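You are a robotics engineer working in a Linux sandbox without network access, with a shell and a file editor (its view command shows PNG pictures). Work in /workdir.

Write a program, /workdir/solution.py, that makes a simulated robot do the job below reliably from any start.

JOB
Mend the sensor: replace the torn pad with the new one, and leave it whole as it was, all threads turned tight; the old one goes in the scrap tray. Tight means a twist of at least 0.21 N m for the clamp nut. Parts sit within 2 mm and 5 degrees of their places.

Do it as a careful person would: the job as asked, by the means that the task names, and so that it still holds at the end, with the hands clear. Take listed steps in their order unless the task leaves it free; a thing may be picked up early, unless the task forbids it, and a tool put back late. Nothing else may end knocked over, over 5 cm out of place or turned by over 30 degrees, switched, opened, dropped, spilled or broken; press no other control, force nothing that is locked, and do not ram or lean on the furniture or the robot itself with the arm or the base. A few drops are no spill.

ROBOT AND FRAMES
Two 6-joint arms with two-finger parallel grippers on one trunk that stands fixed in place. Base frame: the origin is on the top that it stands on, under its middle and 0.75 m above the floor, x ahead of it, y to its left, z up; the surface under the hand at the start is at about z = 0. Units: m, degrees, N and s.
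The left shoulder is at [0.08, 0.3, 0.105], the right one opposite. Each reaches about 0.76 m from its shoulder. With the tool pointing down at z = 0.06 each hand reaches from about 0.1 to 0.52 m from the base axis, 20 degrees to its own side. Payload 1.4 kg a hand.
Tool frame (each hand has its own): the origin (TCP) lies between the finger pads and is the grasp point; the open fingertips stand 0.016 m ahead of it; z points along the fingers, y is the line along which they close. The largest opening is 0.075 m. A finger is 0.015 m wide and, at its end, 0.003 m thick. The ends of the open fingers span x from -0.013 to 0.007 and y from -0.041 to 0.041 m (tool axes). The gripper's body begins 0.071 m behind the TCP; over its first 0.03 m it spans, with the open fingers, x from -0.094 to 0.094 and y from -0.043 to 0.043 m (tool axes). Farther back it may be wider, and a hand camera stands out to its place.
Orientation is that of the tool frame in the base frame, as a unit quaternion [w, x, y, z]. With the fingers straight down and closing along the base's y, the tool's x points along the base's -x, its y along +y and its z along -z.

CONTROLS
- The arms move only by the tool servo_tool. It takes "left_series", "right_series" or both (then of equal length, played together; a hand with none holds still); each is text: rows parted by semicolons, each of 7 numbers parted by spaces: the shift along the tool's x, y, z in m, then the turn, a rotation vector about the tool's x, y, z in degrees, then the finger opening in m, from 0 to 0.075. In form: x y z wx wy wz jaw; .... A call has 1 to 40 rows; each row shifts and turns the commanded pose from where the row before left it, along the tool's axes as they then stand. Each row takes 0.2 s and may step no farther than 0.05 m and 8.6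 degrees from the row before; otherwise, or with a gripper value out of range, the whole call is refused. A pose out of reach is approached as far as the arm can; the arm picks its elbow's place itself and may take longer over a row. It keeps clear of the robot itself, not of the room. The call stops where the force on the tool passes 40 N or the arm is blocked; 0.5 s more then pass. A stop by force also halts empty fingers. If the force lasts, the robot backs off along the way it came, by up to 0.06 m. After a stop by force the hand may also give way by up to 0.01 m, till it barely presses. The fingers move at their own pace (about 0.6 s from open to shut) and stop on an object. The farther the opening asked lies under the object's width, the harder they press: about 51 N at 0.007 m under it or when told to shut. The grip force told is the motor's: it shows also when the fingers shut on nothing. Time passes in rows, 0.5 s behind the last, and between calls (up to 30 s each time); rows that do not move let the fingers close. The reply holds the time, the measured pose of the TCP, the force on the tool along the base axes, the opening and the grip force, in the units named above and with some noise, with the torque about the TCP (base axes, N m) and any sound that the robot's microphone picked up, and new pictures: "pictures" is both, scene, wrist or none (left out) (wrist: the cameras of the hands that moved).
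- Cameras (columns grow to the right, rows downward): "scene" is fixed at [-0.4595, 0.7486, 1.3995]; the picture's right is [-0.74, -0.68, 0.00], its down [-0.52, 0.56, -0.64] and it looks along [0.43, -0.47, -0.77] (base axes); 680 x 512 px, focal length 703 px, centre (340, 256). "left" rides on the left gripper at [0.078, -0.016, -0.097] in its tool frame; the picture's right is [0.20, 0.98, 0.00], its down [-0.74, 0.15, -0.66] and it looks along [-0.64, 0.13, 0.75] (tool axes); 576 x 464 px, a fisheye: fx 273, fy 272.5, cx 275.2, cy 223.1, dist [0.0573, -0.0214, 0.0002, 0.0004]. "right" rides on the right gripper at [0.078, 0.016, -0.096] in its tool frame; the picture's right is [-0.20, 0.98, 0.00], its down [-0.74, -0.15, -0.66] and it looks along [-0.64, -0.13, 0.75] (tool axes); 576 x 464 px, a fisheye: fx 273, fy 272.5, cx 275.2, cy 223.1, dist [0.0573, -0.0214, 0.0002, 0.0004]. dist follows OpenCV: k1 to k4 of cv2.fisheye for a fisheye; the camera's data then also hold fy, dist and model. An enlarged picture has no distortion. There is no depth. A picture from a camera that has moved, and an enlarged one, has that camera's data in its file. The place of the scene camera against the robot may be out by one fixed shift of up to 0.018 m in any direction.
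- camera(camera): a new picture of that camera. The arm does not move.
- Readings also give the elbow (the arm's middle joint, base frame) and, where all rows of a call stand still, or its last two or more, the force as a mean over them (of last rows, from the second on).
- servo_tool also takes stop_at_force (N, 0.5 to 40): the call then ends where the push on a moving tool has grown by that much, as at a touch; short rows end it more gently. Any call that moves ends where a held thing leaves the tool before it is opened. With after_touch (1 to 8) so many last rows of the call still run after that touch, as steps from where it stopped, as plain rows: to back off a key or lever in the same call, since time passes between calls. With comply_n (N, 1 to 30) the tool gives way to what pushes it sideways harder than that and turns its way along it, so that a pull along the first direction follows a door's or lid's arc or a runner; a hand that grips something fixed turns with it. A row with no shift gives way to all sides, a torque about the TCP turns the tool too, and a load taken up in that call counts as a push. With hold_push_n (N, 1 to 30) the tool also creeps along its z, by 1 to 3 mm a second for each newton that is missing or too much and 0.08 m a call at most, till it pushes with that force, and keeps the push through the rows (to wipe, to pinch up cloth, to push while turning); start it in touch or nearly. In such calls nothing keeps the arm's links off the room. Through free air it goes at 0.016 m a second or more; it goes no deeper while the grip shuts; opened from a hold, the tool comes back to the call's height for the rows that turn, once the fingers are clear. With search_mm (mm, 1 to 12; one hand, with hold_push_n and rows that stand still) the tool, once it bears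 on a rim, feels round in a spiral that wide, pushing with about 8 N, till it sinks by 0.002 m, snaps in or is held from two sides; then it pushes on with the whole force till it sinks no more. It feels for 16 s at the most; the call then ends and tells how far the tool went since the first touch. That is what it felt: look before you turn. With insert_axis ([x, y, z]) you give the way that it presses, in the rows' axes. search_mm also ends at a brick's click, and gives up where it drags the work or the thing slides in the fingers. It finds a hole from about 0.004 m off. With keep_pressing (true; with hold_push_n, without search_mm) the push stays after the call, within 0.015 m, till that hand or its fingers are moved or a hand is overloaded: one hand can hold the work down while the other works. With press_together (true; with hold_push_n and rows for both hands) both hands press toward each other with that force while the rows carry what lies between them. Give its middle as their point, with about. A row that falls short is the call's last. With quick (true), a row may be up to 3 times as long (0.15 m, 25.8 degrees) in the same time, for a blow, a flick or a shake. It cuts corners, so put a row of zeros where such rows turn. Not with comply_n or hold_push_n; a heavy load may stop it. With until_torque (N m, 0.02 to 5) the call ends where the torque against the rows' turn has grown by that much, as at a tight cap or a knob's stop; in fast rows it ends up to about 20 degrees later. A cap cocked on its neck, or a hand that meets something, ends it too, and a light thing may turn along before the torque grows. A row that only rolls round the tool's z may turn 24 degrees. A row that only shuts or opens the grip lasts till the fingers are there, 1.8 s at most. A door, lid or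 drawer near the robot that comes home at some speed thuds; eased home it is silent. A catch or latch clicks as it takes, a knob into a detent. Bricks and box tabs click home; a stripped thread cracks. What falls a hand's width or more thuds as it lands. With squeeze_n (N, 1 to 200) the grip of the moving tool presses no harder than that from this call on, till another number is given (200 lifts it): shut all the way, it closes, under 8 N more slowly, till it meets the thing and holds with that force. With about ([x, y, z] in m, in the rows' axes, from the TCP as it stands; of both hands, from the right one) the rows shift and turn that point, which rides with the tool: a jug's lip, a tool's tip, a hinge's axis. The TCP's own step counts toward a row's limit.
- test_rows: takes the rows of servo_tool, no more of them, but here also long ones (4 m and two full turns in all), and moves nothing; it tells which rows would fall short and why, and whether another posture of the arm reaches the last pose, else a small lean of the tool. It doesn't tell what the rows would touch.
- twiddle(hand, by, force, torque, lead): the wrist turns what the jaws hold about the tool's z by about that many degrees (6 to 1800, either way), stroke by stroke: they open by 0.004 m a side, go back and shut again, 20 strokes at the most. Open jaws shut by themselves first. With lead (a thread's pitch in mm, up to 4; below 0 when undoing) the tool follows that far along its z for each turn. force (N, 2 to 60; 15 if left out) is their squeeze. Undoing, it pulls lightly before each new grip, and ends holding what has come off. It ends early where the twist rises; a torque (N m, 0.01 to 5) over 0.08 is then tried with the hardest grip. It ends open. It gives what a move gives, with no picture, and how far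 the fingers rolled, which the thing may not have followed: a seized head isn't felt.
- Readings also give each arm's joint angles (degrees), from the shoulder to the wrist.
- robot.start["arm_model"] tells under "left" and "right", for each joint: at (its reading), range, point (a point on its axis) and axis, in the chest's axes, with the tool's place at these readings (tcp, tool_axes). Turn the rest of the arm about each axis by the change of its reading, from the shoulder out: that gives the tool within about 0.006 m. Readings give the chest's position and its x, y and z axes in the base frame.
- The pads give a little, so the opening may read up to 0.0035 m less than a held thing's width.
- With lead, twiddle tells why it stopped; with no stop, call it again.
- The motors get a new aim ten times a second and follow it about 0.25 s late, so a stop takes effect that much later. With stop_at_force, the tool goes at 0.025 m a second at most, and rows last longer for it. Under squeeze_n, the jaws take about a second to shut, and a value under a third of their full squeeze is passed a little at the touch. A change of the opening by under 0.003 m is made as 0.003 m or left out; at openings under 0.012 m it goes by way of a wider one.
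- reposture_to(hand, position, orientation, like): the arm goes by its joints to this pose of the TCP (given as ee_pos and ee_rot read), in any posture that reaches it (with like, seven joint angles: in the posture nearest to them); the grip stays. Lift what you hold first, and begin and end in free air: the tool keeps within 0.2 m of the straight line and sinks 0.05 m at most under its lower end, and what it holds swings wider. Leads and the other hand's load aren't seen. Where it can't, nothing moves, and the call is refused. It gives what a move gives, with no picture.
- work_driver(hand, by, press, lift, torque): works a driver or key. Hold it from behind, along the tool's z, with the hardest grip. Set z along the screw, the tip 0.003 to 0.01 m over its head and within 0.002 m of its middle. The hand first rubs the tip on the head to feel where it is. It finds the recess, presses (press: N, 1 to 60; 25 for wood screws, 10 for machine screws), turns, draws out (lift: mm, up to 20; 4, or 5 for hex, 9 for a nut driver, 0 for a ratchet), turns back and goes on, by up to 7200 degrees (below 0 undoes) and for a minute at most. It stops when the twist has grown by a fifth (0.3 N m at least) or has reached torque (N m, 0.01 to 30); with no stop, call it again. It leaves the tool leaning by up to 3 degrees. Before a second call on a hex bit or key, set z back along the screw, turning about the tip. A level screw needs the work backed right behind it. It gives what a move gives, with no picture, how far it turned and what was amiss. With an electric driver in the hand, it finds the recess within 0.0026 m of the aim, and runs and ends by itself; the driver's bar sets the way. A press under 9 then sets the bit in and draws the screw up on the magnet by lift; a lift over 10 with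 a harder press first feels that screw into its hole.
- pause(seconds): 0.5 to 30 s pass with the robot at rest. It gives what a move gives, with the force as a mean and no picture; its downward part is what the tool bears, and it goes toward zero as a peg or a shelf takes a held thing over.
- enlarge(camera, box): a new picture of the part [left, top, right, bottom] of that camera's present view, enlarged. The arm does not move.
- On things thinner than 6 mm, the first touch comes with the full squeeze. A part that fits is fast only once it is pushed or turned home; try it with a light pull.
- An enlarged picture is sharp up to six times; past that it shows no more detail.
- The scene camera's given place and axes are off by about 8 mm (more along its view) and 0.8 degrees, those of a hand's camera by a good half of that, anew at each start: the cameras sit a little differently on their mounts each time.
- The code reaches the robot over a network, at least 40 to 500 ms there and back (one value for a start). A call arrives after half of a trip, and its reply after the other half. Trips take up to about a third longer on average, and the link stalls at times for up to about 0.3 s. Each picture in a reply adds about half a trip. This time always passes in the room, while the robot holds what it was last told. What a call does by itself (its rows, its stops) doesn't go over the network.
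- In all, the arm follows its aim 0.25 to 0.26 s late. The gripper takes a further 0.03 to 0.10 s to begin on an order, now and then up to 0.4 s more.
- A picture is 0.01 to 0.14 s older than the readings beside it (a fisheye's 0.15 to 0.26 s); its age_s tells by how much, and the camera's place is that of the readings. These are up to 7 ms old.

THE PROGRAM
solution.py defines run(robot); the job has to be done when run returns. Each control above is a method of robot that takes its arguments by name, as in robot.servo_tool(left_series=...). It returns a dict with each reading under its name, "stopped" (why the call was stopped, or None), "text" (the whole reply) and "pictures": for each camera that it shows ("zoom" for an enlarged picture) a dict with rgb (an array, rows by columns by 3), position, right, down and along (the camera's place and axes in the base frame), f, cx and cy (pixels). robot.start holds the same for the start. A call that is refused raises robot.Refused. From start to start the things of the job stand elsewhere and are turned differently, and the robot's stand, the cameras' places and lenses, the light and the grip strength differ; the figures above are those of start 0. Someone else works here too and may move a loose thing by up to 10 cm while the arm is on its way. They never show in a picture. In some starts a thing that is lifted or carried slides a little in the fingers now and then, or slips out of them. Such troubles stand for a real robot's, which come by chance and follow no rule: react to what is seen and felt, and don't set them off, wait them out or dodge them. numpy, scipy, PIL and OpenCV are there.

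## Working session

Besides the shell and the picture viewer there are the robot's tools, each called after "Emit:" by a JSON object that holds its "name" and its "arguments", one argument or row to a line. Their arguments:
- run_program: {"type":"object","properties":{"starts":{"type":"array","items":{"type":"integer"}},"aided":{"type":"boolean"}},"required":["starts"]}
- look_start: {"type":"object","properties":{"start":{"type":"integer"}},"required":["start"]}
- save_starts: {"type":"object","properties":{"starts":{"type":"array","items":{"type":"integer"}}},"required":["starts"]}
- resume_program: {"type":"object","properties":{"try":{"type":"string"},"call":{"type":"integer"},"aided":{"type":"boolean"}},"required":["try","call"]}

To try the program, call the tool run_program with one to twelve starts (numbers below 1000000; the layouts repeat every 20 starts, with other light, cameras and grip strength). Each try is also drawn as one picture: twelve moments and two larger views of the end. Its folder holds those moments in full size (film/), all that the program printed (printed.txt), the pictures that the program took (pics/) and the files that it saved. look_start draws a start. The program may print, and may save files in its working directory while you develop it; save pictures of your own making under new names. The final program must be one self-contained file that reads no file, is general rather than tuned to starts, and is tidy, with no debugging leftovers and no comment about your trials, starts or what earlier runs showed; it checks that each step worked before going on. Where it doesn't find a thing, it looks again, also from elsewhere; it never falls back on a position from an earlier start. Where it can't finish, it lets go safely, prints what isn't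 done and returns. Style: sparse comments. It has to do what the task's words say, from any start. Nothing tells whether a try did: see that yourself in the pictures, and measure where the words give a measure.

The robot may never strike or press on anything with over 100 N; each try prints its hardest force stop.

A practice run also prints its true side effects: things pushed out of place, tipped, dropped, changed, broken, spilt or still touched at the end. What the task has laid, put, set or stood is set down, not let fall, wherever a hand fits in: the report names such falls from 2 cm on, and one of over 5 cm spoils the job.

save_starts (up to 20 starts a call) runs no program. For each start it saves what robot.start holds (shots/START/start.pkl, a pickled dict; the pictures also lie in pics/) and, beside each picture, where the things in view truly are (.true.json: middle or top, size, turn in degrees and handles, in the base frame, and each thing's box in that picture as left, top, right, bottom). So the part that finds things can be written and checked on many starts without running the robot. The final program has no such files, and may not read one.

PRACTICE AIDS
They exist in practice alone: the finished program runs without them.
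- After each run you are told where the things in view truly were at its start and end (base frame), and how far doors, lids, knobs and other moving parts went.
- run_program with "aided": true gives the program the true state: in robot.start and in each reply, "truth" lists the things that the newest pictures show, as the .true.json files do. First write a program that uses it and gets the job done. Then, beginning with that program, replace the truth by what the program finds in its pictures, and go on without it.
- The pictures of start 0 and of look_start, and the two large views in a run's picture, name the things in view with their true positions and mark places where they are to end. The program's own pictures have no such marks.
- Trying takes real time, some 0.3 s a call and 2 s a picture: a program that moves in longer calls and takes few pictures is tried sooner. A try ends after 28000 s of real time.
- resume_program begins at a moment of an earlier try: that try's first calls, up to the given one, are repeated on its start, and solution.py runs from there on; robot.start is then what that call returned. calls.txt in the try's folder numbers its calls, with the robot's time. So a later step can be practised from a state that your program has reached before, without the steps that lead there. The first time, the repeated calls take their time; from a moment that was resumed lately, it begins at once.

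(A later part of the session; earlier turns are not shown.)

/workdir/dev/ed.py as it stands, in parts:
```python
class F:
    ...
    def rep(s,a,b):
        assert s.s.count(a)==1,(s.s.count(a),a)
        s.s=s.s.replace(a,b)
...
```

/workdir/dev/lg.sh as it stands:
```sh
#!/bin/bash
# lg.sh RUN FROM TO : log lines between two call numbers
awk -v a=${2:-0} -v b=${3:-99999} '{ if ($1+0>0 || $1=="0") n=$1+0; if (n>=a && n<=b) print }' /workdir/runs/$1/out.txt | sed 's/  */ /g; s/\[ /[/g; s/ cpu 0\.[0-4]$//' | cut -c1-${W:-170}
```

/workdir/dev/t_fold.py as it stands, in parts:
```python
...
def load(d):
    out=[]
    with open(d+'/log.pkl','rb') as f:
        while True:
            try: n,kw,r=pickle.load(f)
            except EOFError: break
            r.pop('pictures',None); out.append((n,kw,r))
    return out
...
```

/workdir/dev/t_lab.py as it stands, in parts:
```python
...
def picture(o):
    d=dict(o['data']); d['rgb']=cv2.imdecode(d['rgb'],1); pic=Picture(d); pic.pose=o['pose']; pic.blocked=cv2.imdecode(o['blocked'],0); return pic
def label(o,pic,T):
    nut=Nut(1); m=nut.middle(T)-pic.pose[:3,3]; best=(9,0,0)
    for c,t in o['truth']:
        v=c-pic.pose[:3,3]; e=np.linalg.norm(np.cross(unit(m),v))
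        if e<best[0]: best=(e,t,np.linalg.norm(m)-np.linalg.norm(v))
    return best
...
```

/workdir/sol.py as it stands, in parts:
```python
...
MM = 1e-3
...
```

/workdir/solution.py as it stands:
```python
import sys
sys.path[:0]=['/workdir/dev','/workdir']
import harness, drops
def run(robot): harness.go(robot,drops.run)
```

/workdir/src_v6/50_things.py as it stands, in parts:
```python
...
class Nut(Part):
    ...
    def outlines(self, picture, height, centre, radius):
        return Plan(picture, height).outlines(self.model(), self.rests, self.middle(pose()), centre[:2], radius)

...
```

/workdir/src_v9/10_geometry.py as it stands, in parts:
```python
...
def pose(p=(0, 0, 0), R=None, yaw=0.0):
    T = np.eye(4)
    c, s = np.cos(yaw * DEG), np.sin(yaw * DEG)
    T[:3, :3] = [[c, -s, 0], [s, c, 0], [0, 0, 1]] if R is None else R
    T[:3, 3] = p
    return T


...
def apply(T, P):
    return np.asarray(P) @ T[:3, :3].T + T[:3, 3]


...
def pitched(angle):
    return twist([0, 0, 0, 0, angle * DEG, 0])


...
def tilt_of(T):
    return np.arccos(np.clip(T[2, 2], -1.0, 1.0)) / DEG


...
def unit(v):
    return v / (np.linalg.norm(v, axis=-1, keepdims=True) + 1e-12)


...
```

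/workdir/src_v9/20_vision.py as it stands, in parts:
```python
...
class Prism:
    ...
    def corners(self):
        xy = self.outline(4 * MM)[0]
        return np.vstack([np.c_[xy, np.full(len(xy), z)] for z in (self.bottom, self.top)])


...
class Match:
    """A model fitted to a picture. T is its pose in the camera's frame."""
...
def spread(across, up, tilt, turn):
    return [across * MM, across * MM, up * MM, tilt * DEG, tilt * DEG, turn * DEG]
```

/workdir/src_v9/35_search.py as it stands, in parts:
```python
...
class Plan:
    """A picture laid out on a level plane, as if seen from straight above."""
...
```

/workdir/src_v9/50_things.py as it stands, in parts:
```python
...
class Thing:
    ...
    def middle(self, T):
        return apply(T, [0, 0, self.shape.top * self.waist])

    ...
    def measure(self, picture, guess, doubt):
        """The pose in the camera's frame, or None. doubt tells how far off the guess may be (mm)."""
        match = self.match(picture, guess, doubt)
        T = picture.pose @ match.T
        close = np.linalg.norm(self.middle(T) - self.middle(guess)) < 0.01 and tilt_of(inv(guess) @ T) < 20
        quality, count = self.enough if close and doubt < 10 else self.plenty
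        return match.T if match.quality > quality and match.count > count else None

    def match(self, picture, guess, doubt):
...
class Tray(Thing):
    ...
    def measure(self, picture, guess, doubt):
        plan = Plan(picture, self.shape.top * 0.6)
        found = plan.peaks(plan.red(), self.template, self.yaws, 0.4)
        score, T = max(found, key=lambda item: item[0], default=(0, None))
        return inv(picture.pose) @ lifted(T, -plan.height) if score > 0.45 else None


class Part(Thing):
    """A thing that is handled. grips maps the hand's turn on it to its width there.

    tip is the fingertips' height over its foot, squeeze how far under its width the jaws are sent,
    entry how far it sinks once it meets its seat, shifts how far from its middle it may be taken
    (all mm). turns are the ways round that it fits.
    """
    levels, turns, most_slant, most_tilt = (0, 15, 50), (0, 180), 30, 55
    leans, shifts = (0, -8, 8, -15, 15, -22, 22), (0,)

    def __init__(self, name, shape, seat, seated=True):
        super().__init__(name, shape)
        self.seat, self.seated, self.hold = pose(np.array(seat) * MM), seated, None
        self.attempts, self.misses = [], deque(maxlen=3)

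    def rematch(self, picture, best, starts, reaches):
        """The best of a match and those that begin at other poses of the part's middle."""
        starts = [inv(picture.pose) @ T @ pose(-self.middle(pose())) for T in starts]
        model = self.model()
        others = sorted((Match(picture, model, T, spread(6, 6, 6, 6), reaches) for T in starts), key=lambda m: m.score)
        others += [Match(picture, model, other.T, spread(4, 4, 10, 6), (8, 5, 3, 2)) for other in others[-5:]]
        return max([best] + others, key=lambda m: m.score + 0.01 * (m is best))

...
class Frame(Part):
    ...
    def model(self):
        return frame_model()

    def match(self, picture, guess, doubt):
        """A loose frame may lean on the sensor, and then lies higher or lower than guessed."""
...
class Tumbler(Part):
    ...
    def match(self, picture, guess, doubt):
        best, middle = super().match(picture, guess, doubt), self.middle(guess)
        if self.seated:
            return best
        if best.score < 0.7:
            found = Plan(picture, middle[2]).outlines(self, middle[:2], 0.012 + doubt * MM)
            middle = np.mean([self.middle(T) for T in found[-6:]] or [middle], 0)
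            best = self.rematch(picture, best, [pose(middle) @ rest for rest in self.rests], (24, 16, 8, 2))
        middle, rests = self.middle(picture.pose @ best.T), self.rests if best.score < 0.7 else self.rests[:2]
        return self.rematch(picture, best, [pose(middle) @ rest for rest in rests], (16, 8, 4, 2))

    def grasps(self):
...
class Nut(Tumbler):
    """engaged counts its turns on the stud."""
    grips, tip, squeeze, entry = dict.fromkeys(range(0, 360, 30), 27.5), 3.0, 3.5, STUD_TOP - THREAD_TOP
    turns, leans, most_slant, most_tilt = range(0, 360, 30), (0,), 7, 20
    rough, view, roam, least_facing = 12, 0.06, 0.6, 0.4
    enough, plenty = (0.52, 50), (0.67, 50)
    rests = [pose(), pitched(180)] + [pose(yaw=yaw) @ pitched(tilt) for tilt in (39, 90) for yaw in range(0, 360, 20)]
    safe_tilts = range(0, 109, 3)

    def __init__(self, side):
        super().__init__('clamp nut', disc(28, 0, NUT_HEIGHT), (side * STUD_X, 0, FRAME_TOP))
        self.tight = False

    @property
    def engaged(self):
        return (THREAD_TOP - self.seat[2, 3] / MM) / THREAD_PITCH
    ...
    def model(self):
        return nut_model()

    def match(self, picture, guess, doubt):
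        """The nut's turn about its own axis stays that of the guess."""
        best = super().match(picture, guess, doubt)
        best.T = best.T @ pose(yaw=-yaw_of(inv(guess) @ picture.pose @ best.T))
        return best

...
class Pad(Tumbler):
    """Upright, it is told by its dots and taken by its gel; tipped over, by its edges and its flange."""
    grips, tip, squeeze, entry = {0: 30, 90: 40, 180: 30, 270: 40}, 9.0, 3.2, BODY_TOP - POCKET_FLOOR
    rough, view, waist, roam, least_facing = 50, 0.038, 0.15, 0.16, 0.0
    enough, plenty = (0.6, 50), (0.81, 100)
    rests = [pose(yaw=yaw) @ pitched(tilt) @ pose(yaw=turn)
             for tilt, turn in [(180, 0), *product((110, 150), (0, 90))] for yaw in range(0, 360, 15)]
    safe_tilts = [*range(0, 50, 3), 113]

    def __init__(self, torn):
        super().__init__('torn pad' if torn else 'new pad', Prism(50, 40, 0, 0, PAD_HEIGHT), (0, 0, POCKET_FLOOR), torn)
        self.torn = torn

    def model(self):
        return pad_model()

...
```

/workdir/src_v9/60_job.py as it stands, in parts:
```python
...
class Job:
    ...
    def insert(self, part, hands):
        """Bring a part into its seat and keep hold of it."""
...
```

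View /workdir/pics/a.png

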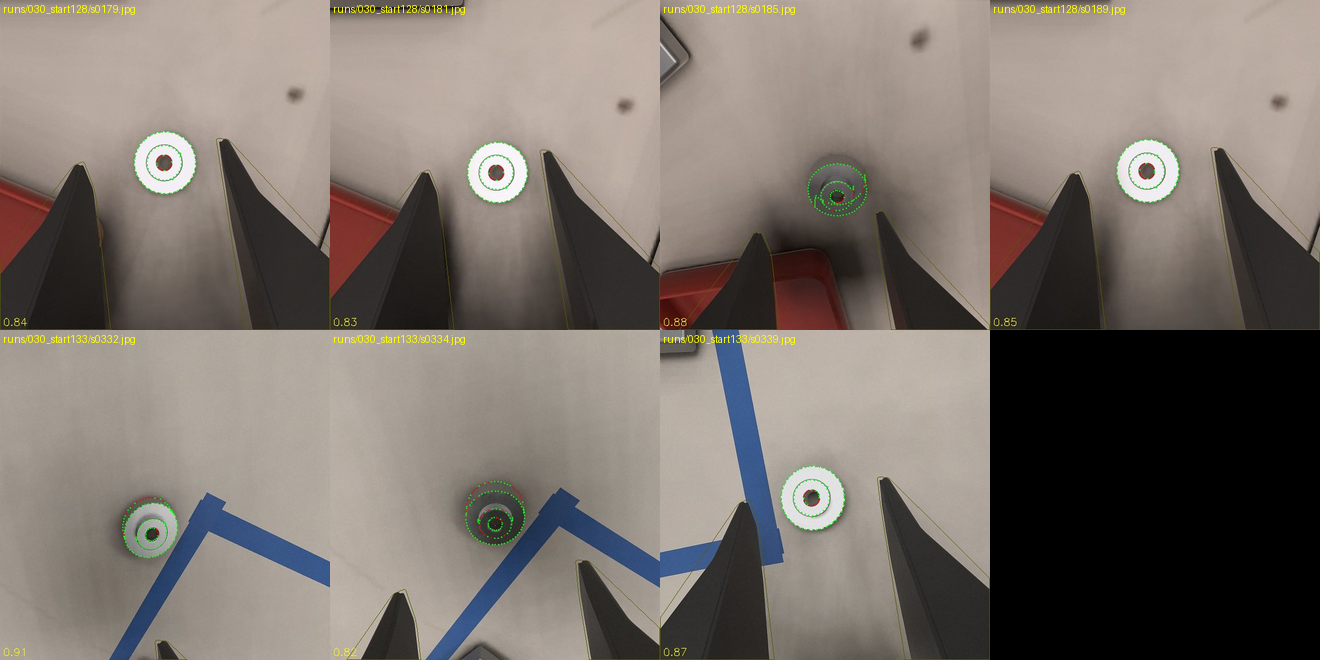

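```bash
cd /workdir && cat > dev/t_leaf.py <<'E'
import sys,harness,numpy as np
L=harness.load('/workdir/runs/'+sys.argv[1]); last=None
for i,(n,kw,r) in enumerate(L):
    for t in r.get('truth',[]):
        if t['name']=='leaflet':
            c=np.array(t['centre'])
            if last is None or abs(c-last).max()>0.001:
                print(i,round(r['clock'],1),c,t.get('turn'),t.get('size'),'R',r['right_ee_pos'],r['right_contact_force'],'L',r['left_ee_pos']); last=c
E
python dev/t_leaf.py 030_start128; W=170 dev/lg.sh 030_start128 140 170 | head -40; cat dev/t_flip.py | head -50
```

```text
0 0.0 [ 0.546 -0.112  0.133] None [0.42, 0.193, 0.265] R [0.3993, -0.2964, 0.1307] [-1.2, -0.2, 0.0] L [0.4, 0.2962, 0.13]
150 301.4 [ 0.554 -0.114  0.133] None [0.42, 0.193, 0.265] R [0.426, -0.1985, 0.1238] [-0.4, 0.6, 3.6] L [0.2227, 0.4374, 0.1621]
151 304.2 [ 0.584 -0.117  0.133] None [0.42, 0.193, 0.265] R [0.4294, -0.1953, 0.0718] [-6.4, -0.6, 2.4] L [0.2227, 0.4374, 0.1621]
162 339.1 [ 0.593 -0.116  0.133] None [0.42, 0.193, 0.265] R [0.4221, -0.1926, 0.0489] [-7.5, -1.7, 6.5] L [0.2227, 0.4374, 0.162]
164 343.6 [ 0.594 -0.114  0.133] None [0.42, 0.193, 0.265] R [0.4257, -0.1923, 0.1093] [2.8, 0.8, -1.2] L [0.2227, 0.4374, 0.162]
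180 392.6 [ 0.596 -0.114  0.133] None [0.42, 0.193, 0.265] R [0.4257, -0.1932, 0.0471] [-3.3, -1.1, 4.1] L [0.2227, 0.4373, 0.162]
 140 267.7 TRUTH [([0.424, -0.186, 0.008], 180), ([0.319, -0.105, 0.063], 0)]
 140 267.7 find clamp nut+ [0.37 -0.17]
 144 273.0 see r clamp nut+ 12 q 0.94 n 162 innov [0.5 0.5 -0.6 -0.6 -0.3 -0. ] [315.6 -109.9 53.5 y-0.0 t0.5]
 145 273.0 see r clamp nut+ 12 q 0.92 n 188 innov [3.5 1. -19. 7.4 143.9 0. ] [419.0 -190.6 14.9 y-21.3 t179.2] cpu 2.5
 147 292.3 see r clamp nut+ 12 q 0.91 n 188 innov [0.7 -0.3 1.6 -0.4 0.8 -0. ] [419.4 -190.1 13.3 y70.1 t178.7] cpu 0.5
 147 292.3 stand_up clamp nut+
 147 292.3 plan clamp nut+ (left,right) -> (right,[424.3 -198.6 16.5 y-60.0 t145.0],0.0275) 
 147 292.3 find_room right (right) clamp nut+
 149 296.1 plan clamp nut+ (left,right) -> (right,[424.3 -198.6 16.5 y-60.0 t145.0],0.0275) 
 149 296.1 take clamp nut+ right [424.3 -198.6 16.5 y-60.0 t145.0] 0.0275
 152 304.2 see r clamp nut+ 8 q 0.83 n 160 innov [-1.7 -4.5 -9.3 -91.2 149.8 -0. ] [415.8 -186.0 -7.5 y130.1 t3.6] cpu 2.3
Looking again: the clamp nut lies otherwise than it did
 152 304.2 === RECOVERED in 36 s [415.8 -186.0 -7.5 y130.1 t3.6]
 153 304.2 TRUTH [([0.424, -0.186, 0.008], 180), ([0.319, -0.105, 0.063], 0)]
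 153 304.2 === DROP 1 table -36
 153 304.2 plan clamp nut+ (left,right) -> (right,[417.0 -186.2 11.5 y-117.2 t176.4],0.0275) 
 153 304.2 take clamp nut+ right [417.0 -186.2 11.5 y-117.2 t176.4] 0.0275
 157 318.9 see r clamp nut+ 8 q 0.90 n 184 innov [-6.7 -1.4 -9. 85.6 -152.5 0. ] [421.2 -189.9 13.1 y80.3 t178.2] cpu 2.3
Looking again: the clamp nut lies otherwise than it did
 157 318.9 plan clamp nut+ (left,right) -> (right,[426.2 -198.4 16.2 y-60.0 t145.0],0.0275) 
 157 318.9 take clamp nut+ right [426.2 -198.4 16.2 y-60.0 t145.0] 0.0275
 161 334.5 see r clamp nut+ 8 q 0.82 n 160 innov [-4.6 -4.4 0.1 1. -2.9 -0. ] [416.8 -186.4 12.7 y-140.5 t178.1] cpu 2.4
 163 339.1 see r clamp nut+ 8 q 0.83 n 152 innov [0.9 -1. -8.7 -68.4 -165.8 0. ] [417.1 -185.5 -8.5 y-126.5 t1.2]
Looking again: the clamp nut lies otherwise than it did
 163 339.1 plan clamp nut+ (left,right) -> (right,[417.4 -185.4 10.4 y106.6 t178.8],0.0275) 
 163 339.1 take clamp nut+ right [417.4 -185.4 10.4 y106.6 t178.8] 0.0275
 167 348.4 see r clamp nut+ 8 q 0.83 n 174 innov [-0. 4.2 -8.6 -2. -179.1 -0. ] [420.8 -188.0 12.8 y79.4 t179.3] cpu 2.5
Looking again: the clamp nut lies otherwise than it did
 167 348.4 plan clamp nut+ (left,right) -> (right,[425.5 -196.4 16.1 y-60.0 t145.0],0.0275) 
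 167 348.4 take clamp nut+ right [425.5 -196.4 16.1 y-60.0 t145.0] 0.0275
from t_lab import *
want={('019_start1',257),('019_start1',260),('019_start6',154),('019_start6',156),('019_start6',164),('019_start8',208)}
ims=[]
for o,pic in items(['nA.pkl']):
    if (o['run'],o['n']) not in want: continue
    nut=Nut(1); nut.seated=False; b=nut.match(pic,o['guess'],o['doubt']); print(o['run'],o['n'],'%.1f'%b.score)
    mid=apply(pic.pose@b.T,[0,0,.0098])
    for T in (b.T@pose((0,0,.0196))@pitched(180),inv(pic.pose)@pose(mid)@pitched(180)@pose((0,0,-.0098))):
      for sp,re in((spread(6,6,15,1),(12,12,6,3,2)),(spread(3,3,3,1),(6,3,2))):
        m=Match(pic,nut.model(),T,sp,re)
        print('   %.1f q %.2f tilt %.0f'%(m.score,m.quality,tilt_of(pic.pose@m.T)),np.array([m.good[m.rows[:,11]==k].mean() if (m.rows[:,11]==k).any() else np.nan for k in range(6)]))
    im=cv2.getRectSubPix(draw(m),(int(pic.f[0]/np.linalg.norm(m.T[:3,3])*.05),)*2,tuple(map(float,pic.project(apply(m.T,[0,0,.01]))))); ims.append(cv2.resize(im,(320,320),interpolation=cv2.INTER_CUBIC))
sheet(ims,cols=6)
```

```bash
cd /workdir && cat dev/t_lab.py | head -40; cat dev/t_nut.py | head -60; cat dev/t_replay.py; ls -la dev/*.pkl pics/*.pkl | awk '{print $5,$9}'; ls runs | cut -c1-3 | sort | uniq -c | tr '\n' ' '; for r in 018 019 020 021 022 023 024 025; do d=$(ls -d runs/${r}_* | head -1); echo -n "$r: "; grep -h "import harness" $d/solution.py; done
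```

```text
"""runs Nut.match on the labelled sets"""
import sys,pickle,time; sys.path[:0]=['/workdir/dev','/workdir']
from dbg import *; import sol
from multiprocessing import Pool
def picture(o):
    d=dict(o['data']); d['rgb']=cv2.imdecode(d['rgb'],1); pic=Picture(d); pic.pose=o['pose']; pic.blocked=cv2.imdecode(o['blocked'],0); return pic
def label(o,pic,T):
    nut=Nut(1); m=nut.middle(T)-pic.pose[:3,3]; best=(9,0,0)
    for c,t in o['truth']:
        v=c-pic.pose[:3,3]; e=np.linalg.norm(np.cross(unit(m),v))
        if e<best[0]: best=(e,t,np.linalg.norm(m)-np.linalg.norm(v))
    return best
def work(o):
    pic=picture(o); t=time.process_time()
    nut=Nut(1); nut.seated=o['seated']; m=nut.match(pic,o['guess'],o['doubt'])
    if not m.quality: return None
    T=pic.pose@m.T; L=label(o,pic,T); G=label(o,pic,o['guess'])
    share=[m.good[m.rows[:,11]==k].mean() if (m.rows[:,11]==k).any() else np.nan for k in range(len(m.model.edges))]
    k=pic.f[0]/np.linalg.norm(m.T[:3,3])
    im=cv2.resize(cv2.getRectSubPix(draw(m),(int(k*.06),)*2,tuple(map(float,pic.project(apply(m.T,[0,0,.01]))))),(240,240))
    return dict(run=o['run'],n=o['n'],doubt=o['doubt'],held=o['held'],q=m.quality,count=m.count,tilt=tilt_of(T),err=L[0],true=L[1],depth=L[2],share=np.array(share),im=im,gerr=G[0],gtrue=G[1],low=apply(T,nut.shape.corners())[:,2].min(),cpu=time.process_time()-t,T=T,guess=o['guess'],dist=np.linalg.norm(m.T[:3,3]))
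if __name__=='__main__':
    O=[]; seen=set()
    for f in 'ABCD':
        for o in pickle.load(open('/workdir/dev/n%s.pkl'%f,'rb')):
            key=(o['run'],*(o['guess'][:3,3]*100).round(),*(o['pose'][:3,3]*50).round(),o['doubt'])
            if key in seen or o["seated"] or (label(o,picture(o),o["guess"])[0]>.02 and o["n"]%3): continue
            seen.add(key); O.append(o)
    print(len(O))
    cv2.setNumThreads(0)
    pickle.dump([r for r in Pool(2).map(work,O,4) if r],open('/workdir/dev/r.pkl','wb'))
import sys; sys.path[:0]=['/workdir/dev','/workdir']
from t_re import *
ims=[]
for d in sys.argv[1:]:
    L,rows=load(d)
    for n,(h,name,v) in rows.items():
        if 'nut' not in name or v[0] is None: continue
        H,pic=picture(L,n,h); G=min(tr(L,n,'clamp nut'),key=lambda T:np.linalg.norm(T[:2,3]*1000-np.array(v[:2],float)))
        nu=Nut(1); T=nu.measure(pic,G,20)
        if T is None: print(n,'none'); continue
        W=pic.pose@T
        m=Match(pic,nu.model(),T,spread(4,4,8,.01),(6,3,2,2)); sd=np.sqrt(np.diag(np.linalg.inv(m.information)))
        print(d,n,'q %.2f'%m.quality,m.count,'tilt',show(pose(R=m.pose[:3,:3]))[3:5],'shift',show(inv(T)@m.T)[:3],'sd',sx(sd)[:5])
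        u=pic.project(m.T[:3,3][None])[0].astype(int); ims.append(draw(m)[max(u[1]-110,0):u[1]+110,max(u[0]-110,0):u[0]+110])
sheet([cv2.resize(i,None,fx=1.5,fy=1.5) for i in ims],cols=4)
import sys,os; sys.path[:0]=['/workdir/dev','/workdir']
import harness, full
os.makedirs('/tmp/replay',exist_ok=True); os.chdir('/tmp/replay')
L=harness.load('/workdir/runs/'+sys.argv[1])
try: full.run(harness.Proxy(None,L))
except harness.Ended: print('ENDED')
241739773 dev/geo2.pkl
239089580 dev/geo3.pkl
117922525 dev/nA.pkl
119736442 dev/nB.pkl
126108773 dev/nC.pkl
137578419 dev/nD.pkl
122105945 dev/odd.pkl
101697964 dev/r.pkl
13920323 dev/rA.pkl
9582201 dev/rB.pkl
22836145 dev/side.pkl
17304 dev/side_best.pkl
4640 dev/sight.pkl
3810675 dev/tear.pkl
119359029 pics/drop_025_start0.pkl
23005438 pics/drop_025_start41.pkl
119356523 pics/drop_025_start43.pkl
123143148 pics/drop_025_start44.pkl
126946554 pics/drop_025_start46.pkl
36381039 pics/drop_025_start52.pkl
123128430 pics/drop_025_start55.pkl
123153816 pics/drop_025_start9.pkl
67965828 pics/drop_027_start44.pkl
46971554 pics/drop_027_start46.pkl
      1 002       1 003       2 004       1 005       1 006       1 007       1 008       1 009       1 010       1 011       1 012       2 013       4 014       1 015       1 016       6 017      12 018       6 019       6 020       6 021      12 022      12 023       1 024       8 025      12 026       4 027       4 028      12 029       4 030 018: import harness, full
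019: import harness, drops
020: import harness, drops
021: import harness, drops
022: import harness, full
023: import harness, full
024: import harness, full
025: import harness, drops2
```

```bash
cd /workdir && cat dev/t_collect.py; cat dev/x_drops3.py; sed -n 1,30p dev/dbg.py | cut -c1-200
```

```text
"""replays runs (same code) and keeps every nut measurement with its truth: t_collect.py MODULE OUT RUN..."""
import sys,os,pickle,io,contextlib; sys.path[:0]=['/workdir/dev','/workdir']
import harness, sol, importlib, numpy as np, cv2
mod=importlib.import_module(sys.argv[1]); os.makedirs('/tmp/rp',exist_ok=True); os.chdir('/tmp/rp')
out=[]; m0=sol.Nut.measure; JOB=[]
i0=sol.Job.__init__
def init(s,r): i0(s,r); JOB.append(s)
sol.Job.__init__=init
for d in sys.argv[3:]:
    L=harness.load('/workdir/runs/'+d); P=harness.Proxy(None,L)
    def measure(s,pic,guess,doubt):
        r=L[P.n][2]; tr=[t for t in r['truth'] if t['name']=='clamp nut']; se=[t for t in r['truth'] if t['name']=='touch sensor']
        S=[t for t in L[0][2]['truth'] if t['name']=='touch sensor'][0]; job=JOB[-1]
        W=sol.pose((*S['centre'][:2],0),yaw=S['yaw']); K=job.sensor.pose
        if W[:3,0]@K[:3,0]<0: W=W@sol.pose(yaw=180)
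        X=K@sol.inv(W)
        out.append(dict(run=d,n=P.n,data=harness.pack(r)['pictures']['zoom'],pose=pic.pose.copy(),blocked=cv2.imencode('.png',pic.blocked)[1],guess=guess.copy(),doubt=doubt,seated=s.seated,held=job.holder(s) is not None,
                        truth=[(sol.apply(X,t['centre']),t['tilt']) for t in tr]))
        return m0(s,pic,guess,doubt)
    sol.Nut.measure=measure
    try:
        with contextlib.redirect_stdout(io.StringIO()): mod.run(P)
    except (harness.Ended,Exception) as e: print(d,P.n,repr(e)[:100])
    print(d,len(out),flush=True)
pickle.dump(out,open('/workdir/dev/'+sys.argv[2],'wb'))
"""Replays drop runs with the code they were made with and saves the search pictures."""
import sys,os,pickle,io,contextlib,importlib
sys.path[:0]=['/workdir/dev','/workdir']
import sol_v7; sys.modules['sol']=sol_v7
import harness, full, drops3, numpy as np
sol=sol_v7
os.makedirs('/tmp/replay',exist_ok=True); os.chdir('/tmp/replay')
run=sys.argv[1]; L=harness.load('/workdir/runs/'+run); OUT=[]; CUR=[None]
_find=sol.Job.find
def find(s,thing,near):
    CUR[0]=thing
    try: return _find(s,thing,near)
    finally: CUR[0]=None
sol.Job.find=find
_look=sol.Job.look
def look(s,hand,thing=None,guess=None,doubt=0):
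    p=_look(s,hand,thing,guess,doubt); n=full.R[0].n
    if CUR[0] is not None and hasattr(CUR[0],'seat') and n>30:
        truth=[t for k in range(n) if L[k][1].get('camera')=='scene' for t in [L[k][2].get('truth',[])]][-1:]
        data=list(L[n][2]['pictures'].values())[0]
        OUT.append(dict(n=n,name=CUR[0].name,wide=thing is None,data=data,pose=p.pose,mount=hand.mount,width=hand.width,sensor=s.sensor.pose,guess=guess,doubt=doubt,last=CUR[0].pose,
                        truth=truth[0] if truth else [],own=L[n][2].get('truth',[]),seated=[t.seated for t in s.things],poses=[t.pose for t in s.things]))
    return p
sol.Job.look=look
L=L[:int(sys.argv[2])]
with contextlib.redirect_stdout(io.StringIO()):
    try: drops3.run(harness.Proxy(None,L))
    except harness.Ended: pass
pickle.dump(OUT,open('/workdir/pics/drop_%s.pkl'%run,'wb'))
print(run,len(OUT),sum(o['wide'] for o in OUT))
import numpy as np, cv2
from sol import *
np.set_printoptions(precision=2,suppress=True,linewidth=170)
def show(T): x=untwist(T); return np.r_[x[:3]*1000,np.degrees(x[3:])].round(2)
def sx(x): return np.r_[x[:3]*1000,np.degrees(x[3:])].round(2)
def truth(r,name): return [t for t in r['truth'] if t['name']==name]
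def draw(*ms,k=1,blocked=True):
    pic=ms[0].picture
    im=pic.rgb.astype(np.uint8).copy()
    if blocked: cv2.drawContours(im,cv2.findContours(pic.blocked.copy(),cv2.RETR_LIST,cv2.CHAIN_APPROX_NONE)[0],-1,(90,90,0),1)
    im=cv2.resize(im,None,fx=k,fy=k,interpolation=cv2.INTER_CUBIC)
    for m in ms:
        for g,u in zip(m.good,pic.project(apply(m.T,m.rows[:,:3]))):
            cv2.circle(im,tuple(((u+.5)*k-.5).round().astype(int).tolist()),1,(0,255,0) if g else (255,0,0),-1)
    cv2.putText(im,' '.join('%.2f'%m.quality for m in ms),(5,im.shape[0]-8),0,.6,(255,255,0),1)
    return im
def sheet(ims,path='/workdir/dev/z.png',cols=3,cell=None):
    if cell: ims=[cv2.resize(i,(cell,int(i.shape[0]*cell/i.shape[1])),interpolation=cv2.INTER_AREA) for i in ims]
    h=max(i.shape[0] for i in ims); w=max(i.shape[1] for i in ims); S=np.zeros((h*((len(ims)+cols-1)//cols),w*min(cols,len(ims)),3),np.uint8)
    for k,i in enumerate(ims): S[k//cols*h:k//cols*h+i.shape[0],k%cols*w:k%cols*w+i.shape[1]]=i
    cv2.imwrite(path,S[...,::-1])
class Fake:
    def __init__(s,start): s.start=start
def brief(r): return ' | '.join(l for l in r['text'].split('\n') if not l.startswith(('chest','left_e','right_e','left_j','right_j','left joints','right joints')))
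```

```bash
cd /workdir && (python dev/t_collect.py drops nE.pkl 030_start124 030_start126 & python dev/t_collect.py drops nF.pkl 030_start128 030_start133; wait) 2>&1 | tail
cat > dev/t_flip2.py <<'E'
"""For each labelled nut sighting: scores of the right way up and of its mirror, with the view's angle."""
import sys,pickle; sys.path[:0]=['/workdir/dev','/workdir']
from t_lab import *
def work(o):
    pic=picture(o); nut=Nut(1); nut.seated=False
    b=nut.match(pic,o['guess'],o['doubt'])
    if b.quality<0.52: return None
    T=pic.pose@b.T; e,true,_=label(o,pic,T)
    if e>0.01: return None
    mid=pose(nut.middle(pose()))
    starts=[T@mid@pitched(180)]
    null=Match(pic,nut.model(),b.T@pose((1,0,0)),spread(1,1,1,1),(2,))
    f=nut.rematch(pic,null,starts,(16,8,4,2)); F=pic.pose@f.T
    face=np.degrees(np.arccos(abs(unit(apply(b.T,[0,0,.01]))@b.T[:3,2])))
    low=lambda T:apply(T,nut.shape.corners())[:,2].min()*1000
    return dict(run=o['run'],n=o['n'],doubt=o['doubt'],held=o['held'],true=true,guess=tilt_of(o['guess']),face=face,b=(tilt_of(T),b.score,b.count,low(T)),f=(tilt_of(F),f.score,f.count,low(F)))
if __name__=='__main__':
    O=[]; seen=set()
    for f in 'ABCDEF':
        for o in pickle.load(open('/workdir/dev/n%s.pkl'%f,'rb')):
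            key=(o['run'],*(o['guess'][:3,3]*100).round(),*(o['pose'][:3,3]*50).round(),o['doubt'])
            if key in seen or o["seated"] or label(o,picture(o),o["guess"])[0]>.02: continue
            seen.add(key); O.append(o)
    print(len(O),flush=True); cv2.setNumThreads(0)
    pickle.dump([r for r in Pool(2).map(work,O,4) if r],open('/workdir/dev/flip.pkl','wb'))
E
timeout 400 python dev/t_flip2.py
```

```text
030_start124 21
030_start128 221 Failed('too many')
030_start128 26
030_start133 73
030_start126 85
585
```

```bash
cd /workdir && cat > dev/t_flip3.py <<'E'
import pickle,numpy as np
R=pickle.load(open('/workdir/dev/flip.pkl','rb')); print(len(R))
rows=[]
for r in R:
    b,f,t=r['b'],r['f'],r['true']
    if abs(b[0]-t)<20: right,wrong,ok=b,f,True
    elif abs(f[0]-t)<20: right,wrong,ok=f,b,False
    else: print('neither',r['run'],r['n'],t,np.round(b,2),np.round(f,2)); continue
    if abs(wrong[0]-t)<20: continue
    rows.append((r['face'],right[1]-wrong[1],right[2]-wrong[2],ok,r,right,wrong))
for lo,hi in ((0,5),(5,10),(10,15),(15,20),(20,30),(30,45),(45,90)):
    d=np.array([x[1] for x in rows if lo<=x[0]<hi]); 
    if len(d): print(lo,hi,len(d),np.percentile(d,[0,5,25,50,100]).round(2))
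for x in sorted(rows,key=lambda x:x[0]):
    if x[1]<0.02 or not x[3]: r=x[4]; print('%s %d doubt %d held %d face %.0f true %d guess %.0f ok %d right %s wrong %s'%(r['run'],r['n'],r['doubt'],r['held'],x[0],r['true'],r['guess'],x[3],np.round(x[5],2).tolist(),np.round(x[6],2).tolist()))
E
python dev/t_flip3.py | cut -c1-170 | head -60
```

```text
564
neither 019_start8 231 0 [90.5   0.39 39.    3.58] [89.81  0.36 35.    3.08]
neither 019_start4 201 0 [38.68  0.34 22.    1.32] [141.4    0.37  23.     6.2 ]
neither 019_start4 311 0 [38.89  0.32 20.    1.49] [142.87   0.35  22.     6.31]
0 5 31 [-0.03 -0.02  0.04  0.1   0.13]
5 10 25 [0.02 0.05 0.09 0.11 0.16]
10 15 6 [0.07 0.08 0.12 0.12 0.22]
15 20 10 [0.06 0.08 0.1  0.19 0.24]
20 30 143 [0.03 0.06 0.13 0.19 0.3 ]
30 45 139 [0.05 0.08 0.15 0.19 0.31]
45 90 128 [0.07 0.1  0.18 0.21 0.29]
030_start128 152 doubt 8 held 0 face 2 true 180 guess 179 ok 0 right [177.93, 0.71, 155.0, -2.78] wrong [3.61, 0.72, 125.0, -8.39]
030_start128 179 doubt 8 held 0 face 4 true 180 guess 178 ok 1 right [178.13, 0.69, 153.0, -1.95] wrong [2.78, 0.71, 124.0, -7.66]
020_start8 236 doubt 8 held 0 face 4 true 180 guess 180 ok 1 right [179.19, 0.75, 159.0, -0.79] wrong [1.14, 0.73, 126.0, -6.07]
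030_start128 163 doubt 8 held 0 face 4 true 180 guess 178 ok 0 right [178.28, 0.7, 154.0, -3.84] wrong [1.22, 0.73, 126.0, -8.85]
030_start133 339 doubt 8 held 0 face 5 true 180 guess 179 ok 0 right [178.29, 0.73, 162.0, 4.03] wrong [1.34, 0.76, 137.0, -1.09]
030_start124 226 doubt 8 held 0 face 7 true 130 guess 50 ok 0 right [129.47, 0.76, 154.0, -0.89] wrong [48.99, 0.71, 133.0, -3.74]
020_start15 168 doubt 4 held 1 face 7 true 102 guess 103 ok 1 right [102.95, 0.68, 115.0, 38.86] wrong [76.47, 0.66, 105.0, 37.52]
030_start124 228 doubt 8 held 0 face 13 true 130 guess 49 ok 0 right [129.25, 0.71, 163.0, -1.5] wrong [49.51, 0.64, 128.0, -4.7]
030_start124 221 doubt 8 held 0 face 32 true 130 guess 49 ok 0 right [129.97, 0.75, 179.0, 0.89] wrong [49.75, 0.65, 143.0, -2.81]
030_start124 219 doubt 12 held 0 face 32 true 130 guess 49 ok 0 right [130.42, 0.76, 182.0, 1.65] wrong [49.48, 0.66, 146.0, -1.87]
020_start8 317 doubt 12 held 0 face 50 true 0 guess 39 ok 0 right [1.35, 0.7, 104.0, 52.04] wrong [177.47, 0.45, 75.0, 60.82]
030_start124 217 doubt 12 held 0 face 51 true 130 guess 45 ok 0 right [130.07, 0.72, 160.0, 0.17] wrong [48.62, 0.64, 141.0, -3.45]
```

```bash
cd /workdir && python - <<'E'
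import sys
sys.path.insert(0,'/workdir/dev')
from ed import F
with F('50_things.py') as f:
    f.rep("""    (all mm). turns are the ways round that it fits.
""","""    (all mm). turns are the ways round that it fits. A match gives way to one that is better by lead.
""")
    f.rep("""    leans, shifts = (0, -8, 8, -15, 15, -22, 22), (0,)
""","""    leans, shifts, lead = (0, -8, 8, -15, 15, -22, 22), (0,), 0.01
""")
    f.rep("m.score + 0.01 * (m is best))","m.score + self.lead * (m is best))")
    f.rep("""        if self.seated:
            return best
        if best.score < 0.7:
            found = Plan(picture, middle[2]).outlines(self, middle[:2], 0.012 + doubt * MM)
            middle = np.mean([self.middle(T) for T in found[-6:]] or [middle], 0)
            best = self.rematch(picture, best, [pose(middle) @ rest for rest in self.rests], (24, 16, 8, 2))
        middle, rests = self.middle(picture.pose @ best.T), self.rests if best.score < 0.7 else self.rests[:2]
        return self.rematch(picture, best, [pose(middle) @ rest for rest in rests], (16, 8, 4, 2))
""","""        if self.seated or best.score > 0.7:
            return best
        found = Plan(picture, middle[2]).outlines(self, middle[:2], 0.012 + doubt * MM)
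        middle = np.mean([self.middle(T) for T in found[-6:]] or [middle], 0)
        for reaches in ((24, 16, 8, 2), (16, 8, 4, 2)):
            if best.score <= 0.7:
                best = self.rematch(picture, best, [pose(middle) @ rest for rest in self.rests], reaches)
                middle = self.middle(picture.pose @ best.T)
        return best
""")
    f.rep("""    enough, plenty = (0.52, 50), (0.67, 50)
""","""    enough, plenty, lead = (0.52, 50), (0.67, 50), 0.05
""")
    f.rep("safe_tilts = range(0, 109, 3)","safe_tilts = [*range(0, 109, 3), 180]")
    f.rep("safe_tilts = [*range(0, 50, 3), 113]","safe_tilts = [*range(0, 50, 3), 113, 180]")
    f.rep('''        """The nut's turn about its own axis stays that of the guess."""
        best = super().match(picture, guess, doubt)
''','''        """A nut looks much the same either way up. Its turn about its own axis stays that of the guess."""
        best = super().match(picture, guess, doubt)
        if not self.seated:
            upturned = picture.pose @ best.T @ pose(self.middle(pose())) @ pitched(180)
            best = self.rematch(picture, best, [upturned], (16, 8, 4, 2))
''')
E
dev/build.sh
cat > dev/t_flip4.py <<'E'
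"""Right tilts of Nut.measure on all labelled sightings, for a given version."""
import sys,pickle,importlib; sys.path[:0]=['/workdir/dev','/workdir']
if sys.argv[1]!='sol': sys.modules['sol']=importlib.import_module(sys.argv[1])
from t_lab import *
def work(o):
    pic=picture(o); nut=Nut(1); nut.seated=False
    T=nut.measure(pic,o['guess'],o['doubt'])
    if T is None: return (o['run'],o['n'],None)
    e,true,_=label(o,pic,pic.pose@T); return (o['run'],o['n'],round(e*1000),true,round(tilt_of(pic.pose@T)))
if __name__=='__main__':
    O=[]; seen=set()
    for f in 'ABCDEF':
        for o in pickle.load(open('/workdir/dev/n%s.pkl'%f,'rb')):
            key=(o['run'],*(o['guess'][:3,3]*100).round(),*(o['pose'][:3,3]*50).round(),o['doubt'],round(tilt_of(o['guess'])/30))
            if key in seen or o["seated"] or label(o,picture(o),o["guess"])[0]>.02: continue
            seen.add(key); O.append(o)
    cv2.setNumThreads(0); R=Pool(2).map(work,O,4)
    none=[r for r in R if r[2] is None]; bad=[r for r in R if r[2] is not None and (r[2]>10 or abs(r[3]-r[4])>15)]
    print(sys.argv[1],len(R),'none',len(none),'bad',len(bad)); print(' '.join('%s:%d'%(r[0][1:].replace('_start','/'),r[1]) for r in none)); print(bad)
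E
timeout 280 python dev/t_flip4.py sol_v9; timeout 280 python dev/t_flip4.py sol
```

```text
(no output)
```

```bash
cd /workdir && (time python dev/t_flip4.py sol) 2>&1 | cut -c1-1500; (time python dev/t_flip4.py sol_v9) 2>&1 | cut -c1-1500
```

```text
sol 585 none 29 bad 3
19/6:311 19/8:231 19/8:244 19/4:158 19/4:174 19/4:179 19/4:182 19/4:201 19/4:267 19/4:292 19/4:311 20/1:173 20/1:180 20/4:154 20/4:390 20/4:397 20/13:565 20/13:600 20/13:601 20/13:650 20/13:704 20/13:711 20/15:193 20/15:217 20/15:239 20/15:285 20/15:355 30/133:263 30/133:264
[('019_start6', 370, 11, 180, 178), ('020_start4', 403, 13, 90, 87), ('030_start128', 167, 1, 180, 1)]

real	4m23.592s
user	8m23.495s
sys	0m1.923s
sol_v9 585 none 31 bad 10
19/6:311 19/8:231 19/8:244 19/4:158 19/4:174 19/4:179 19/4:182 19/4:201 19/4:267 19/4:292 19/4:311 20/1:173 20/1:180 20/4:154 20/4:390 20/4:397 20/13:600 20/13:601 20/13:650 20/13:704 20/13:711 20/8:279 20/8:317 20/15:193 20/15:217 20/15:239 20/15:285 20/15:355 20/15:467 30/133:263 30/133:264
[('019_start6', 370, 11, 180, 178), ('020_start4', 403, 13, 90, 87), ('030_start124', 217, 2, 130, 49), ('030_start124', 219, 1, 130, 49), ('030_start124', 221, 1, 130, 50), ('030_start124', 226, 4, 130, 49), ('030_start124', 228, 4, 130, 50), ('030_start128', 152, 4, 180, 4), ('030_start128', 163, 4, 180, 1), ('030_start133', 339, 3, 180, 1)]

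real	4m11.555s
user	8m1.567s
sys	0m1.703s
```

```bash
cd /workdir && python - <<'E'
import sys
sys.path.insert(0,'/workdir/dev')
from ed import F
with F('50_things.py') as f:
    f.rep(""" A match gives way to one that is better by lead.""","")
    f.rep("""    leans, shifts, lead = (0, -8, 8, -15, 15, -22, 22), (0,), 0.01
""","""    leans, shifts = (0, -8, 8, -15, 15, -22, 22), (0,)
""")
    f.rep("""    enough, plenty, lead = (0.52, 50), (0.67, 50), 0.05
""","""    enough, plenty = (0.52, 50), (0.67, 50)
""")
    f.rep('''        """The best of a match and those that begin at other poses of the part's middle."""
''','''        """The best of a match and those that begin at other poses of the part's middle.

        A head-on view tells little about how a part lies, so it takes more to overrule the match.
        """
''')
    f.rep("""        return max([best] + others, key=lambda m: m.score + self.lead * (m is best))
""","""        lead = 0.05 if abs(unit(best.T[:3, 3]) @ best.T[:3, 2]) > 0.98 else 0.01
        return max([best] + others, key=lambda m: m.score + lead * (m is best))
""")
E
dev/build.sh; python dev/t_flip4.py sol 2>&1 | cut -c1-900; cat dev/t_pad2.py | head -50
```

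```text
sol 585 none 30 bad 2
19/6:311 19/8:231 19/8:244 19/4:158 19/4:174 19/4:179 19/4:182 19/4:201 19/4:267 19/4:292 19/4:311 20/1:173 20/1:180 20/4:154 20/4:390 20/4:397 20/13:600 20/13:601 20/13:650 20/13:704 20/13:711 20/8:279 20/15:193 20/15:217 20/15:239 20/15:285 20/15:355 20/15:467 30/133:263 30/133:264
[('019_start6', 370, 11, 180, 178), ('020_start4', 403, 13, 90, 87)]
import sys; sys.path[:0]=['/workdir/dev','/workdir']
from t_drop import *
last=None; k=0; what=sys.argv[2] if len(sys.argv)>2 else 'pad'
for r,o in items(what,sys.argv[1]):
    c,tilt=true(o)
    if c is None or tilt<50: continue
    if r!=last: k=0
    last=r; k+=o['wide']
    if k>3: continue
    j=J(o); p=pic(o,j); part=j.part; part.hold=pose()
    if o['wide']:
        t=time.time(); p.screens.append((inv(j.sensor.pose)@p.pose,j.sensor.screen(j.part))); C=Tumbler.candidates(part,p,j.sensor)
        ray=unit(c-p.pose[:3,3]); D=[np.linalg.norm(np.cross(apply(T,[0,0,.009])-p.pose[:3,3],ray))*1000 for T in C]; done=set()
        print('\n'+r[-2:],o['n'],np.round(D).astype(int),'%.0fs'%(time.time()-t),end=' ')
    else:
        for i,(G,dd) in enumerate(zip(C,D)):
            uv=p.project(apply(inv(p.pose),part.middle(G)))
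            if (uv>110).all() and (uv<p.size-110).all() and i not in done:
                done.add(i); m=part.match(p,G,12); T=p.pose@m.T; e=np.linalg.norm(apply(T,[0,0,.009])-c)*1000
                ok=m.quality>part.plenty[0] and m.count>part.plenty[1] and j.is_likely(part,T)
                print('| %d: %.2f/%d'%(i,m.quality,m.count),('OK' if e<14 else 'FALSE') if ok else ('miss' if e<14 else ''),end=' ')
                cv2.imwrite('/workdir/pics/pad_%s_%d_%d.jpg'%(r[-2:],o['n'],i),draw(m)[...,::-1])
```

```bash
cd /workdir && cp sol.py dev/sol_v10.py; cat solution.py
```

```text
import sys
sys.path[:0]=['/workdir/dev','/workdir']
import harness, drops
def run(robot): harness.go(robot,drops.run)
```

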